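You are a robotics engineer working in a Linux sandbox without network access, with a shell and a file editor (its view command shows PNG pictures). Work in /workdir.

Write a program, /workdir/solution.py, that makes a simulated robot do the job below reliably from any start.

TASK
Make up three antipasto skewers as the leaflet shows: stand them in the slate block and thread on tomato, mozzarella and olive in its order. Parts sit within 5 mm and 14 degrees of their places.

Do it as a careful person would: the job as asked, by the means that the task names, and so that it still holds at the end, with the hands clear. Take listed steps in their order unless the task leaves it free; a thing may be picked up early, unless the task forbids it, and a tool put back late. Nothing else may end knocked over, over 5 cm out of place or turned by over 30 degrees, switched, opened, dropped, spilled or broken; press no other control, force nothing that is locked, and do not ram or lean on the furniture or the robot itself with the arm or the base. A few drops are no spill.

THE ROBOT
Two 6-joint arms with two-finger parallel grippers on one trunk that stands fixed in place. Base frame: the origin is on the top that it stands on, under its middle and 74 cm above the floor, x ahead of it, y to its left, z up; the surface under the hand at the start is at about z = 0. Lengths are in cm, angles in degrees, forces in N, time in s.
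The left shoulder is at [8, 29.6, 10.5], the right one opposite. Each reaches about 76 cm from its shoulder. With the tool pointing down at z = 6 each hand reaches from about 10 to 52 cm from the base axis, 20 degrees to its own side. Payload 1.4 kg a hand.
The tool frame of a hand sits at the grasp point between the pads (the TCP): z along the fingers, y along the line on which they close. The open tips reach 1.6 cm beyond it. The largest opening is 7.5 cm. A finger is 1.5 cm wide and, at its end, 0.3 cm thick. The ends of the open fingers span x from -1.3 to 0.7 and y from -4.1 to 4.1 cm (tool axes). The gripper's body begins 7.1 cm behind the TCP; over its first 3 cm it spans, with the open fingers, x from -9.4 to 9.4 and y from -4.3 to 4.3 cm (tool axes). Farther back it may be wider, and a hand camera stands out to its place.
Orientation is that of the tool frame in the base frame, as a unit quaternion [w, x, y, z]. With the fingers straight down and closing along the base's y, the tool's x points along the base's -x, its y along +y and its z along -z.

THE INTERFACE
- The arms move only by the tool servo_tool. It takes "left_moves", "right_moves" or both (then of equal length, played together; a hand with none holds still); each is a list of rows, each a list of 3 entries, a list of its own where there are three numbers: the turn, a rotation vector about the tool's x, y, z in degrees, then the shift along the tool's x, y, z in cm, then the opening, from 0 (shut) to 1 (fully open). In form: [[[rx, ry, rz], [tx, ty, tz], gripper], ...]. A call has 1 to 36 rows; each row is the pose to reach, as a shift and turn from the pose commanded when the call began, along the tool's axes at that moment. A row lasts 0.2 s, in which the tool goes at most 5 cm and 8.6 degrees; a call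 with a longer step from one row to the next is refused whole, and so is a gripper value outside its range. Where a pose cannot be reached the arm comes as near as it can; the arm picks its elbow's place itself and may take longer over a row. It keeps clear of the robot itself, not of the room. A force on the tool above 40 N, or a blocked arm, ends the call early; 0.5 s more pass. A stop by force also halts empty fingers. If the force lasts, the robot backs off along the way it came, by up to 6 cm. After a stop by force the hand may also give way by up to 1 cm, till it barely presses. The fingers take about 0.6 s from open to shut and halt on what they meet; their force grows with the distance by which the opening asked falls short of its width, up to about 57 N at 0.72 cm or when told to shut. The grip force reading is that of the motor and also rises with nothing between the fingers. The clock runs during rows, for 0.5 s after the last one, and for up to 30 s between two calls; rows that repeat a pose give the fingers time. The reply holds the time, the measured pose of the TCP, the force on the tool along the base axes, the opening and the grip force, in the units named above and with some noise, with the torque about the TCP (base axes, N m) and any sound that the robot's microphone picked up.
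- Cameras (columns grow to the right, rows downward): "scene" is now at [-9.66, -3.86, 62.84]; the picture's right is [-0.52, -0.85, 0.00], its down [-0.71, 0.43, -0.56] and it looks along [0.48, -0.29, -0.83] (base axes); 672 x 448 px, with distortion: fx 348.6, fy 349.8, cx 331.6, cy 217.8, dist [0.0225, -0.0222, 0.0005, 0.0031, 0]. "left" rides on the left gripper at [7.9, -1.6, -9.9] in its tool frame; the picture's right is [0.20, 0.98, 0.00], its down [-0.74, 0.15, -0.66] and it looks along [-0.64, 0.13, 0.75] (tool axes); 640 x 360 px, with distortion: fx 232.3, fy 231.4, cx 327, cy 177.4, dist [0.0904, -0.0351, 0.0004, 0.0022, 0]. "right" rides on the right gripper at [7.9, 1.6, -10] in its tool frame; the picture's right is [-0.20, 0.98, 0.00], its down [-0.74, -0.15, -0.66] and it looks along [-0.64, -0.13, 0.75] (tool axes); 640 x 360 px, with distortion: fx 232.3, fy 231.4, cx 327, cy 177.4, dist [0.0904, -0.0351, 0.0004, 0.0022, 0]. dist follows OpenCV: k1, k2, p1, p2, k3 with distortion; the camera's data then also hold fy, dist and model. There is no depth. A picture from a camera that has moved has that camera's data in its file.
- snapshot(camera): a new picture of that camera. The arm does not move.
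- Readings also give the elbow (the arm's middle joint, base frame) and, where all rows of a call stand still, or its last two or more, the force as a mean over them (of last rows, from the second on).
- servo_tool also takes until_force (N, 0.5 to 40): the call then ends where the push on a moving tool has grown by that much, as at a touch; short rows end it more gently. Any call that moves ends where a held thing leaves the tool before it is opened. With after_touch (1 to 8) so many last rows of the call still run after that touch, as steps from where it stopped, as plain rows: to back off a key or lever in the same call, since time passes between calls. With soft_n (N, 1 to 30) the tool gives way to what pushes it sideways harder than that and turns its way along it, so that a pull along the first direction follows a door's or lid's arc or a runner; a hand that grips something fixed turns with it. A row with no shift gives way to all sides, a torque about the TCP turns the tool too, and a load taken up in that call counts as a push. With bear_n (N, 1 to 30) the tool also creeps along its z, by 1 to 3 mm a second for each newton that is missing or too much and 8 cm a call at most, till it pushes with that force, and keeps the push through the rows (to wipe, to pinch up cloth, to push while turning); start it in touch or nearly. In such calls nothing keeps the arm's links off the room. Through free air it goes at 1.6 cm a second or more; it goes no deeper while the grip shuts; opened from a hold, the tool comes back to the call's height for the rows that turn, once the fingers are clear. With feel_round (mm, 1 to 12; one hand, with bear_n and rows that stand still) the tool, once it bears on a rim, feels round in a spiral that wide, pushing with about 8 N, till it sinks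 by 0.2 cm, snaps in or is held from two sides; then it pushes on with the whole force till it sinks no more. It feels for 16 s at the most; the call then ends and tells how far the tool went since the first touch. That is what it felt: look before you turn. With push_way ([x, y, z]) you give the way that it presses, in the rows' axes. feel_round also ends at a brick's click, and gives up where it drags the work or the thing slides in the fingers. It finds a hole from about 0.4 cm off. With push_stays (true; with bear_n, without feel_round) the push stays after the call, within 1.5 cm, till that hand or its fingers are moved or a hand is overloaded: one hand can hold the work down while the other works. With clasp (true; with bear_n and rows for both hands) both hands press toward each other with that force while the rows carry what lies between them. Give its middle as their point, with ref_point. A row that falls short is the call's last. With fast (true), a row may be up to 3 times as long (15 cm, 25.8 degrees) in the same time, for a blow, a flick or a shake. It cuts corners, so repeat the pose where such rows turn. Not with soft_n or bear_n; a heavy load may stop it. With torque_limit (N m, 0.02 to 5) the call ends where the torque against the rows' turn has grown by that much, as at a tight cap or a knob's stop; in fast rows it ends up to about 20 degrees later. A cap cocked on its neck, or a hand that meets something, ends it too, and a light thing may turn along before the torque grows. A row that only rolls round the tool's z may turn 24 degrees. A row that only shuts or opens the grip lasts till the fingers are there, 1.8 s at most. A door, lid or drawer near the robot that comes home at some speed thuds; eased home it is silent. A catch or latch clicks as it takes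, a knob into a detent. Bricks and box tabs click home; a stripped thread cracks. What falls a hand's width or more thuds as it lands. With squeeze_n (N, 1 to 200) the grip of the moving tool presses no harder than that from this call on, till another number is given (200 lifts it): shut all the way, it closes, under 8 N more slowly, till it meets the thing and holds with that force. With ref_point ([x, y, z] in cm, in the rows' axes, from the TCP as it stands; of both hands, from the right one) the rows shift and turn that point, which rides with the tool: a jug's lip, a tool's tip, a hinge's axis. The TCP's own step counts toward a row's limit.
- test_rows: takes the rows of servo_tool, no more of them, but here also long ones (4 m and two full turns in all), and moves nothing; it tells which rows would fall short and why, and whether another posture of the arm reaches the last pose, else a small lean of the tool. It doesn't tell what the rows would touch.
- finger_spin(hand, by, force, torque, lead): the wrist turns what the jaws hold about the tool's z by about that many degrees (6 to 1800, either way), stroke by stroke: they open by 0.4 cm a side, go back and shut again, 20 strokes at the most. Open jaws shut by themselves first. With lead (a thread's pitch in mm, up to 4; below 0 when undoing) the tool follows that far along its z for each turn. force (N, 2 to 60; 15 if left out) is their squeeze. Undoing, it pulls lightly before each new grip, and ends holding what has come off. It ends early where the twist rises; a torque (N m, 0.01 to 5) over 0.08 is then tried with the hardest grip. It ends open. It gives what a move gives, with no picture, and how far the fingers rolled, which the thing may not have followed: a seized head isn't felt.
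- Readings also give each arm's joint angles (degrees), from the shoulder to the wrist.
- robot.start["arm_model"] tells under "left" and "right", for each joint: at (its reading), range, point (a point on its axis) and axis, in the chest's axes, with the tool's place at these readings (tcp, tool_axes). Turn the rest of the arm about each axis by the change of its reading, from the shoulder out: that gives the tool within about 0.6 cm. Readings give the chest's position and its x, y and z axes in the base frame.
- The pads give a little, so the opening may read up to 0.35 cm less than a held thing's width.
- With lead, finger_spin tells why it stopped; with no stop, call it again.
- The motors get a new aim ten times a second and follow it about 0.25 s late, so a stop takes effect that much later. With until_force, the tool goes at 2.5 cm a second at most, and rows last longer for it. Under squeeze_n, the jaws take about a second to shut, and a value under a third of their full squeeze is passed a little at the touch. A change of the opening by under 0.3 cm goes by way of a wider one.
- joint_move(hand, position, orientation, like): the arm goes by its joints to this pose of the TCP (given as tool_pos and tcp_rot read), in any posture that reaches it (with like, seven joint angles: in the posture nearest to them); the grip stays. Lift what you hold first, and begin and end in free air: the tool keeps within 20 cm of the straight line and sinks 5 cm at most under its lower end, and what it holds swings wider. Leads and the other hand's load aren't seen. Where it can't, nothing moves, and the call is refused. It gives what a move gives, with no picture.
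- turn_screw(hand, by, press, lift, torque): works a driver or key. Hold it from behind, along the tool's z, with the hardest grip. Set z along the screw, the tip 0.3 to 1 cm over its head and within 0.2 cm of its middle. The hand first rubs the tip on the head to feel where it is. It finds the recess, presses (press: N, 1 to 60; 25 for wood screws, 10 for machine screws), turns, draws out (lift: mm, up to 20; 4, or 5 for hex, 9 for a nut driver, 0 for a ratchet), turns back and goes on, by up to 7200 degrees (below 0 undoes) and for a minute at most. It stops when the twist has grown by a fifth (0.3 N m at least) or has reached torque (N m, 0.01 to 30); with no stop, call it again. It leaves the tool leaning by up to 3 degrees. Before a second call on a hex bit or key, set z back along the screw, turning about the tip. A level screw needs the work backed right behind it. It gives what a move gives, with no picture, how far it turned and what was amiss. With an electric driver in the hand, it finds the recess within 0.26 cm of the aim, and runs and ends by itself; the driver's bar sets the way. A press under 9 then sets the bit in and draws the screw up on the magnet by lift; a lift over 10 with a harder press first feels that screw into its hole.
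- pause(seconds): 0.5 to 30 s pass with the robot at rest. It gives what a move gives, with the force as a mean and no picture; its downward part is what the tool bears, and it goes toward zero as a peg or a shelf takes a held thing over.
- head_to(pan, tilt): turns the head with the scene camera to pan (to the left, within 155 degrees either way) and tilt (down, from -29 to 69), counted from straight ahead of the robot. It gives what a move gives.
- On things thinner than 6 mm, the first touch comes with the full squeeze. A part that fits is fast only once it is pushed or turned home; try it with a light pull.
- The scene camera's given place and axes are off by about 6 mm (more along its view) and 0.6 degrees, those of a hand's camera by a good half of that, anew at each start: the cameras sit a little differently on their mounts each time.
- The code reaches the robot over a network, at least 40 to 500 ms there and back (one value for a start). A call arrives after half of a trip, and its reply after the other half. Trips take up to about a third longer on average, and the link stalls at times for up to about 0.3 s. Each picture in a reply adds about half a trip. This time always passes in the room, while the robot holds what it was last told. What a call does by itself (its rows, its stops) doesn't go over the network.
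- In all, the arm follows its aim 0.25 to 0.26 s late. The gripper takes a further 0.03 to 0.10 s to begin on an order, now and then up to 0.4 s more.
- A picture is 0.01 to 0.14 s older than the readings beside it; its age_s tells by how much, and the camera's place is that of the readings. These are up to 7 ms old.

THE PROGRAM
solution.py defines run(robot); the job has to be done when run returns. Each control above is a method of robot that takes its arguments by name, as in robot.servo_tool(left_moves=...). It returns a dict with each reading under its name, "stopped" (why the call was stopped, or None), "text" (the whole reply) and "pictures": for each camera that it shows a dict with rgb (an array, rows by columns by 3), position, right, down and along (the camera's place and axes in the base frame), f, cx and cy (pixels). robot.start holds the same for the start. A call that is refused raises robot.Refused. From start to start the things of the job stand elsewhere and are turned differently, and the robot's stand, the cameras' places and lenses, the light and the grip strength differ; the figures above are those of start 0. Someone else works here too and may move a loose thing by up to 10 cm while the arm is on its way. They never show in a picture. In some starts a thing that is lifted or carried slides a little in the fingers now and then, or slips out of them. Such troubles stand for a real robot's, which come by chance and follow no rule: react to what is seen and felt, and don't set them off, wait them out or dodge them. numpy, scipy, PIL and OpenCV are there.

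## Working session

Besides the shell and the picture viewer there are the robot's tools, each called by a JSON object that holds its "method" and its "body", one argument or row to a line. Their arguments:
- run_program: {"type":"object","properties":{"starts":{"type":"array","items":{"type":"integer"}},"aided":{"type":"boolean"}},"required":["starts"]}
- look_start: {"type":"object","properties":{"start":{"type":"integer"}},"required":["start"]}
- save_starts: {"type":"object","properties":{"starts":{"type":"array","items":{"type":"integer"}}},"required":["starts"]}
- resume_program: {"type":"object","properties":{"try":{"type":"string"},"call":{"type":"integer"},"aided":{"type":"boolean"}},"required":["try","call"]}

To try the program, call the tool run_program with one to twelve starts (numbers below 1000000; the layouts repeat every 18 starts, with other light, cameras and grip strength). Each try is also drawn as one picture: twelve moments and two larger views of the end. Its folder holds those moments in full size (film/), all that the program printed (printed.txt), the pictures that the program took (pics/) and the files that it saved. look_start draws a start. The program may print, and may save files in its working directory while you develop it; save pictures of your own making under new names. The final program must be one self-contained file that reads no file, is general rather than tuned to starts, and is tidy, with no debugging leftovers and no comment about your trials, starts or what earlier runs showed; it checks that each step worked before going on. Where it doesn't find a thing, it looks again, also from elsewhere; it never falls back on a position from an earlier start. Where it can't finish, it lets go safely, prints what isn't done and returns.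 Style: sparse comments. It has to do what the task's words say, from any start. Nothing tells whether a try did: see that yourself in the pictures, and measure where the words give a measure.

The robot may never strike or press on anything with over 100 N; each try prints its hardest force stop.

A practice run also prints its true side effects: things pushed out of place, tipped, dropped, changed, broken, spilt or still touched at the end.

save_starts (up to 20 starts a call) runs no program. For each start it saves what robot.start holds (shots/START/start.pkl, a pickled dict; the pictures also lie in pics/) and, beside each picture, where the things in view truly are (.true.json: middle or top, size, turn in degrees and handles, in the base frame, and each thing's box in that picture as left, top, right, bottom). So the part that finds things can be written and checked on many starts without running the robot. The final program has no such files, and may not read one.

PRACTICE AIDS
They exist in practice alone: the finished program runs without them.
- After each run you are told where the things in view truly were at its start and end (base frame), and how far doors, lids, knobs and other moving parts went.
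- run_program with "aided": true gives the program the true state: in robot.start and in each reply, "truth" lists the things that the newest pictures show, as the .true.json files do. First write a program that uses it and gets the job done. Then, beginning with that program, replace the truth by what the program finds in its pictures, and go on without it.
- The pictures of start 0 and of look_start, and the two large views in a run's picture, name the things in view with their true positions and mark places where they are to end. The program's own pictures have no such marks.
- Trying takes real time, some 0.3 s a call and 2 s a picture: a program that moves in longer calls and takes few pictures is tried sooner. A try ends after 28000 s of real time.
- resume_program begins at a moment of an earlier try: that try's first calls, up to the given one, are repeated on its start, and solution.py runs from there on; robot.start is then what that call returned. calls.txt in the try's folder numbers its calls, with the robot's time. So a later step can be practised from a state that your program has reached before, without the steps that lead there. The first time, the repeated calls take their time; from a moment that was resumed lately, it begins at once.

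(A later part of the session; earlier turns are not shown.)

```bash
cd /workdir && for d in runs/054_start* runs/055_start*; do echo "== $d: $(wc -l < $d/calls.txt) lines; head_to: $(grep -c head_to $d/calls.txt)"; done; echo; head -30 runs/055_start296/calls.txt; ls runs/055_start296; cat runs/055_start296/printed.txt; grep -n head_to runs/055_start296/calls.txt; echo; grep -n head_to runs/055_start300/calls.txt; cat runs/05[45]_start*/calls.txt | sed -E 's/[0-9.]+/N/g' | sort | uniq -c | sort -rn | head -20
```

```text
== runs/054_start288: 319 lines; head_to: 9
== runs/054_start290: 373 lines; head_to: 9
== runs/054_start291: 329 lines; head_to: 9
== runs/054_start292: 396 lines; head_to: 9
== runs/054_start293: 406 lines; head_to: 11
== runs/054_start294: 379 lines; head_to: 11
== runs/054_start295: 384 lines; head_to: 20
== runs/054_start297: 333 lines; head_to: 9
== runs/054_start298: 362 lines; head_to: 11
== runs/054_start302: 422 lines; head_to: 9
== runs/054_start305: 426 lines; head_to: 9
== runs/054_start323: 421 lines; head_to: 9
== runs/055_start289: 357 lines; head_to: 9
== runs/055_start296: 403 lines; head_to: 9
== runs/055_start299: 378 lines; head_to: 9
== runs/055_start300: 432 lines; head_to: 9
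== runs/055_start301: 352 lines; head_to: 9
== runs/055_start303: 339 lines; head_to: 9
== runs/055_start304: 369 lines; head_to: 9

1 1.7 s head_to
2 2.1 s snapshot
3 4.3 s head_to
4 4.7 s snapshot
5 7.0 s head_to
6 7.4 s snapshot
7 10.2 s servo_tool
8 12.3 s servo_tool
9 14.4 s servo_tool
10 16.9 s servo_tool
11 18.2 s head_to
12 18.6 s snapshot
13 20.9 s head_to
14 21.3 s snapshot
15 23.6 s head_to
16 24.0 s snapshot
17 28.5 s servo_tool
18 30.1 s head_to
19 30.6 s snapshot
20 34.8 s servo_tool
21 36.2 s head_to
22 36.5 s snapshot
23 43.5 s test_rows
24 46.2 s servo_tool
25 46.6 s snapshot
26 48.9 s test_rows
27 51.4 s servo_tool
28 51.9 s snapshot
29 53.0 s test_rows
30 57.0 s servo_tool
calls.txt
film
film.png
pics
printed.txt
solution.py
All three skewers are made up.
1:1 1.7 s head_to
3:3 4.3 s head_to
5:5 7.0 s head_to
11:11 18.2 s head_to
13:13 20.9 s head_to
15:15 23.6 s head_to
18:18 30.1 s head_to
21:21 36.2 s head_to
402:402 727.6 s head_to

1:1 1.6 s head_to
3:3 3.6 s head_to
5:5 5.5 s head_to
11:11 15.8 s head_to
13:13 17.7 s head_to
15:15 19.6 s head_to
18:18 25.4 s head_to
21:21 30.2 s head_to
431:431 635.0 s head_to
   4048 N N s servo_tool
   2115 N N s snapshot
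    809 N N s test_rows
    188 N N s head_to
     20 N N s joint_move
```

View /workdir/runs/055_start296/film.png

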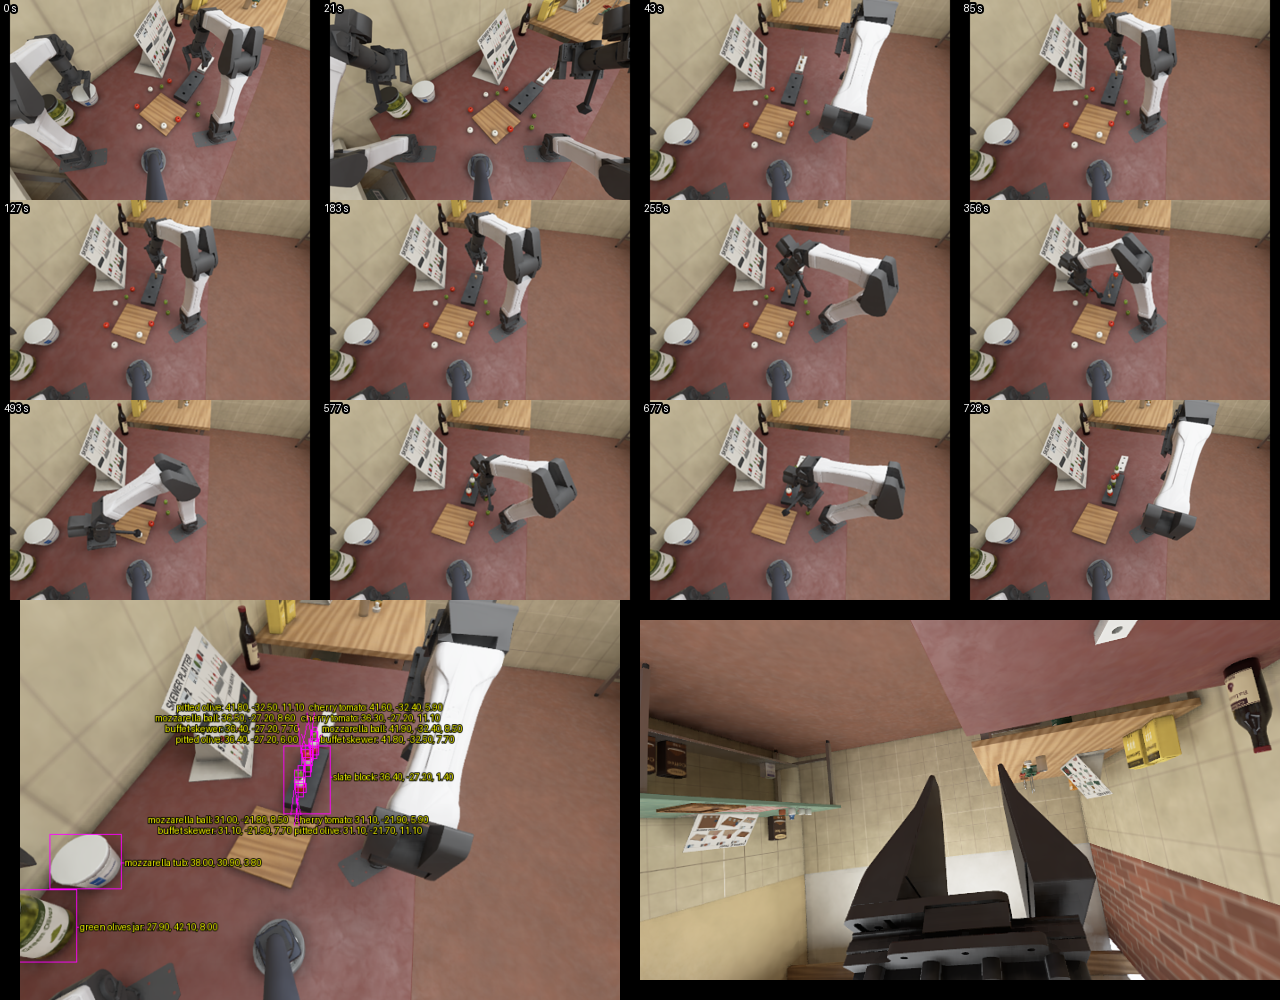

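View /workdir/runs/055_start300/film.png

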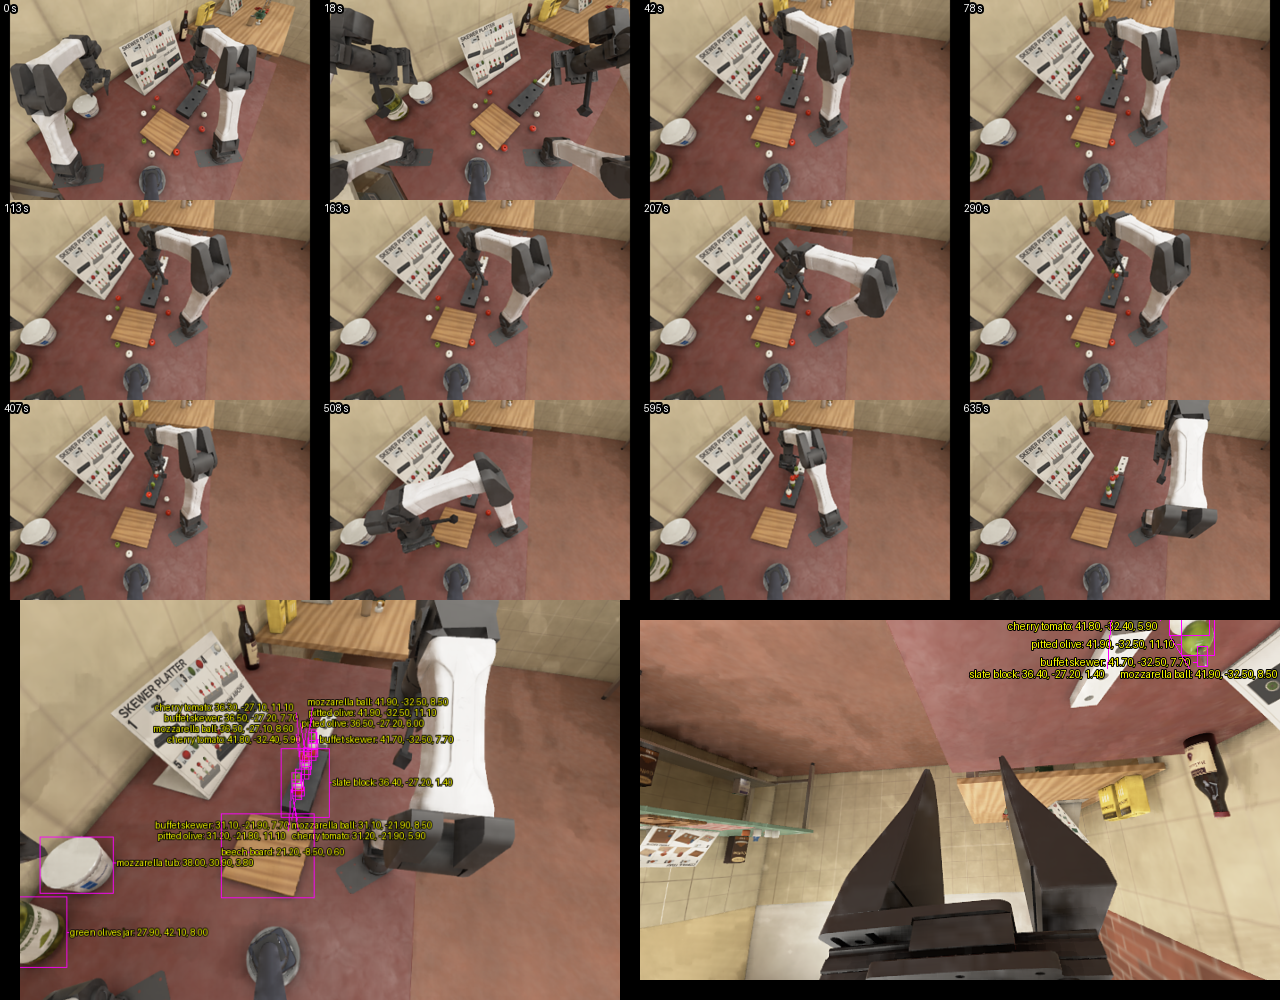

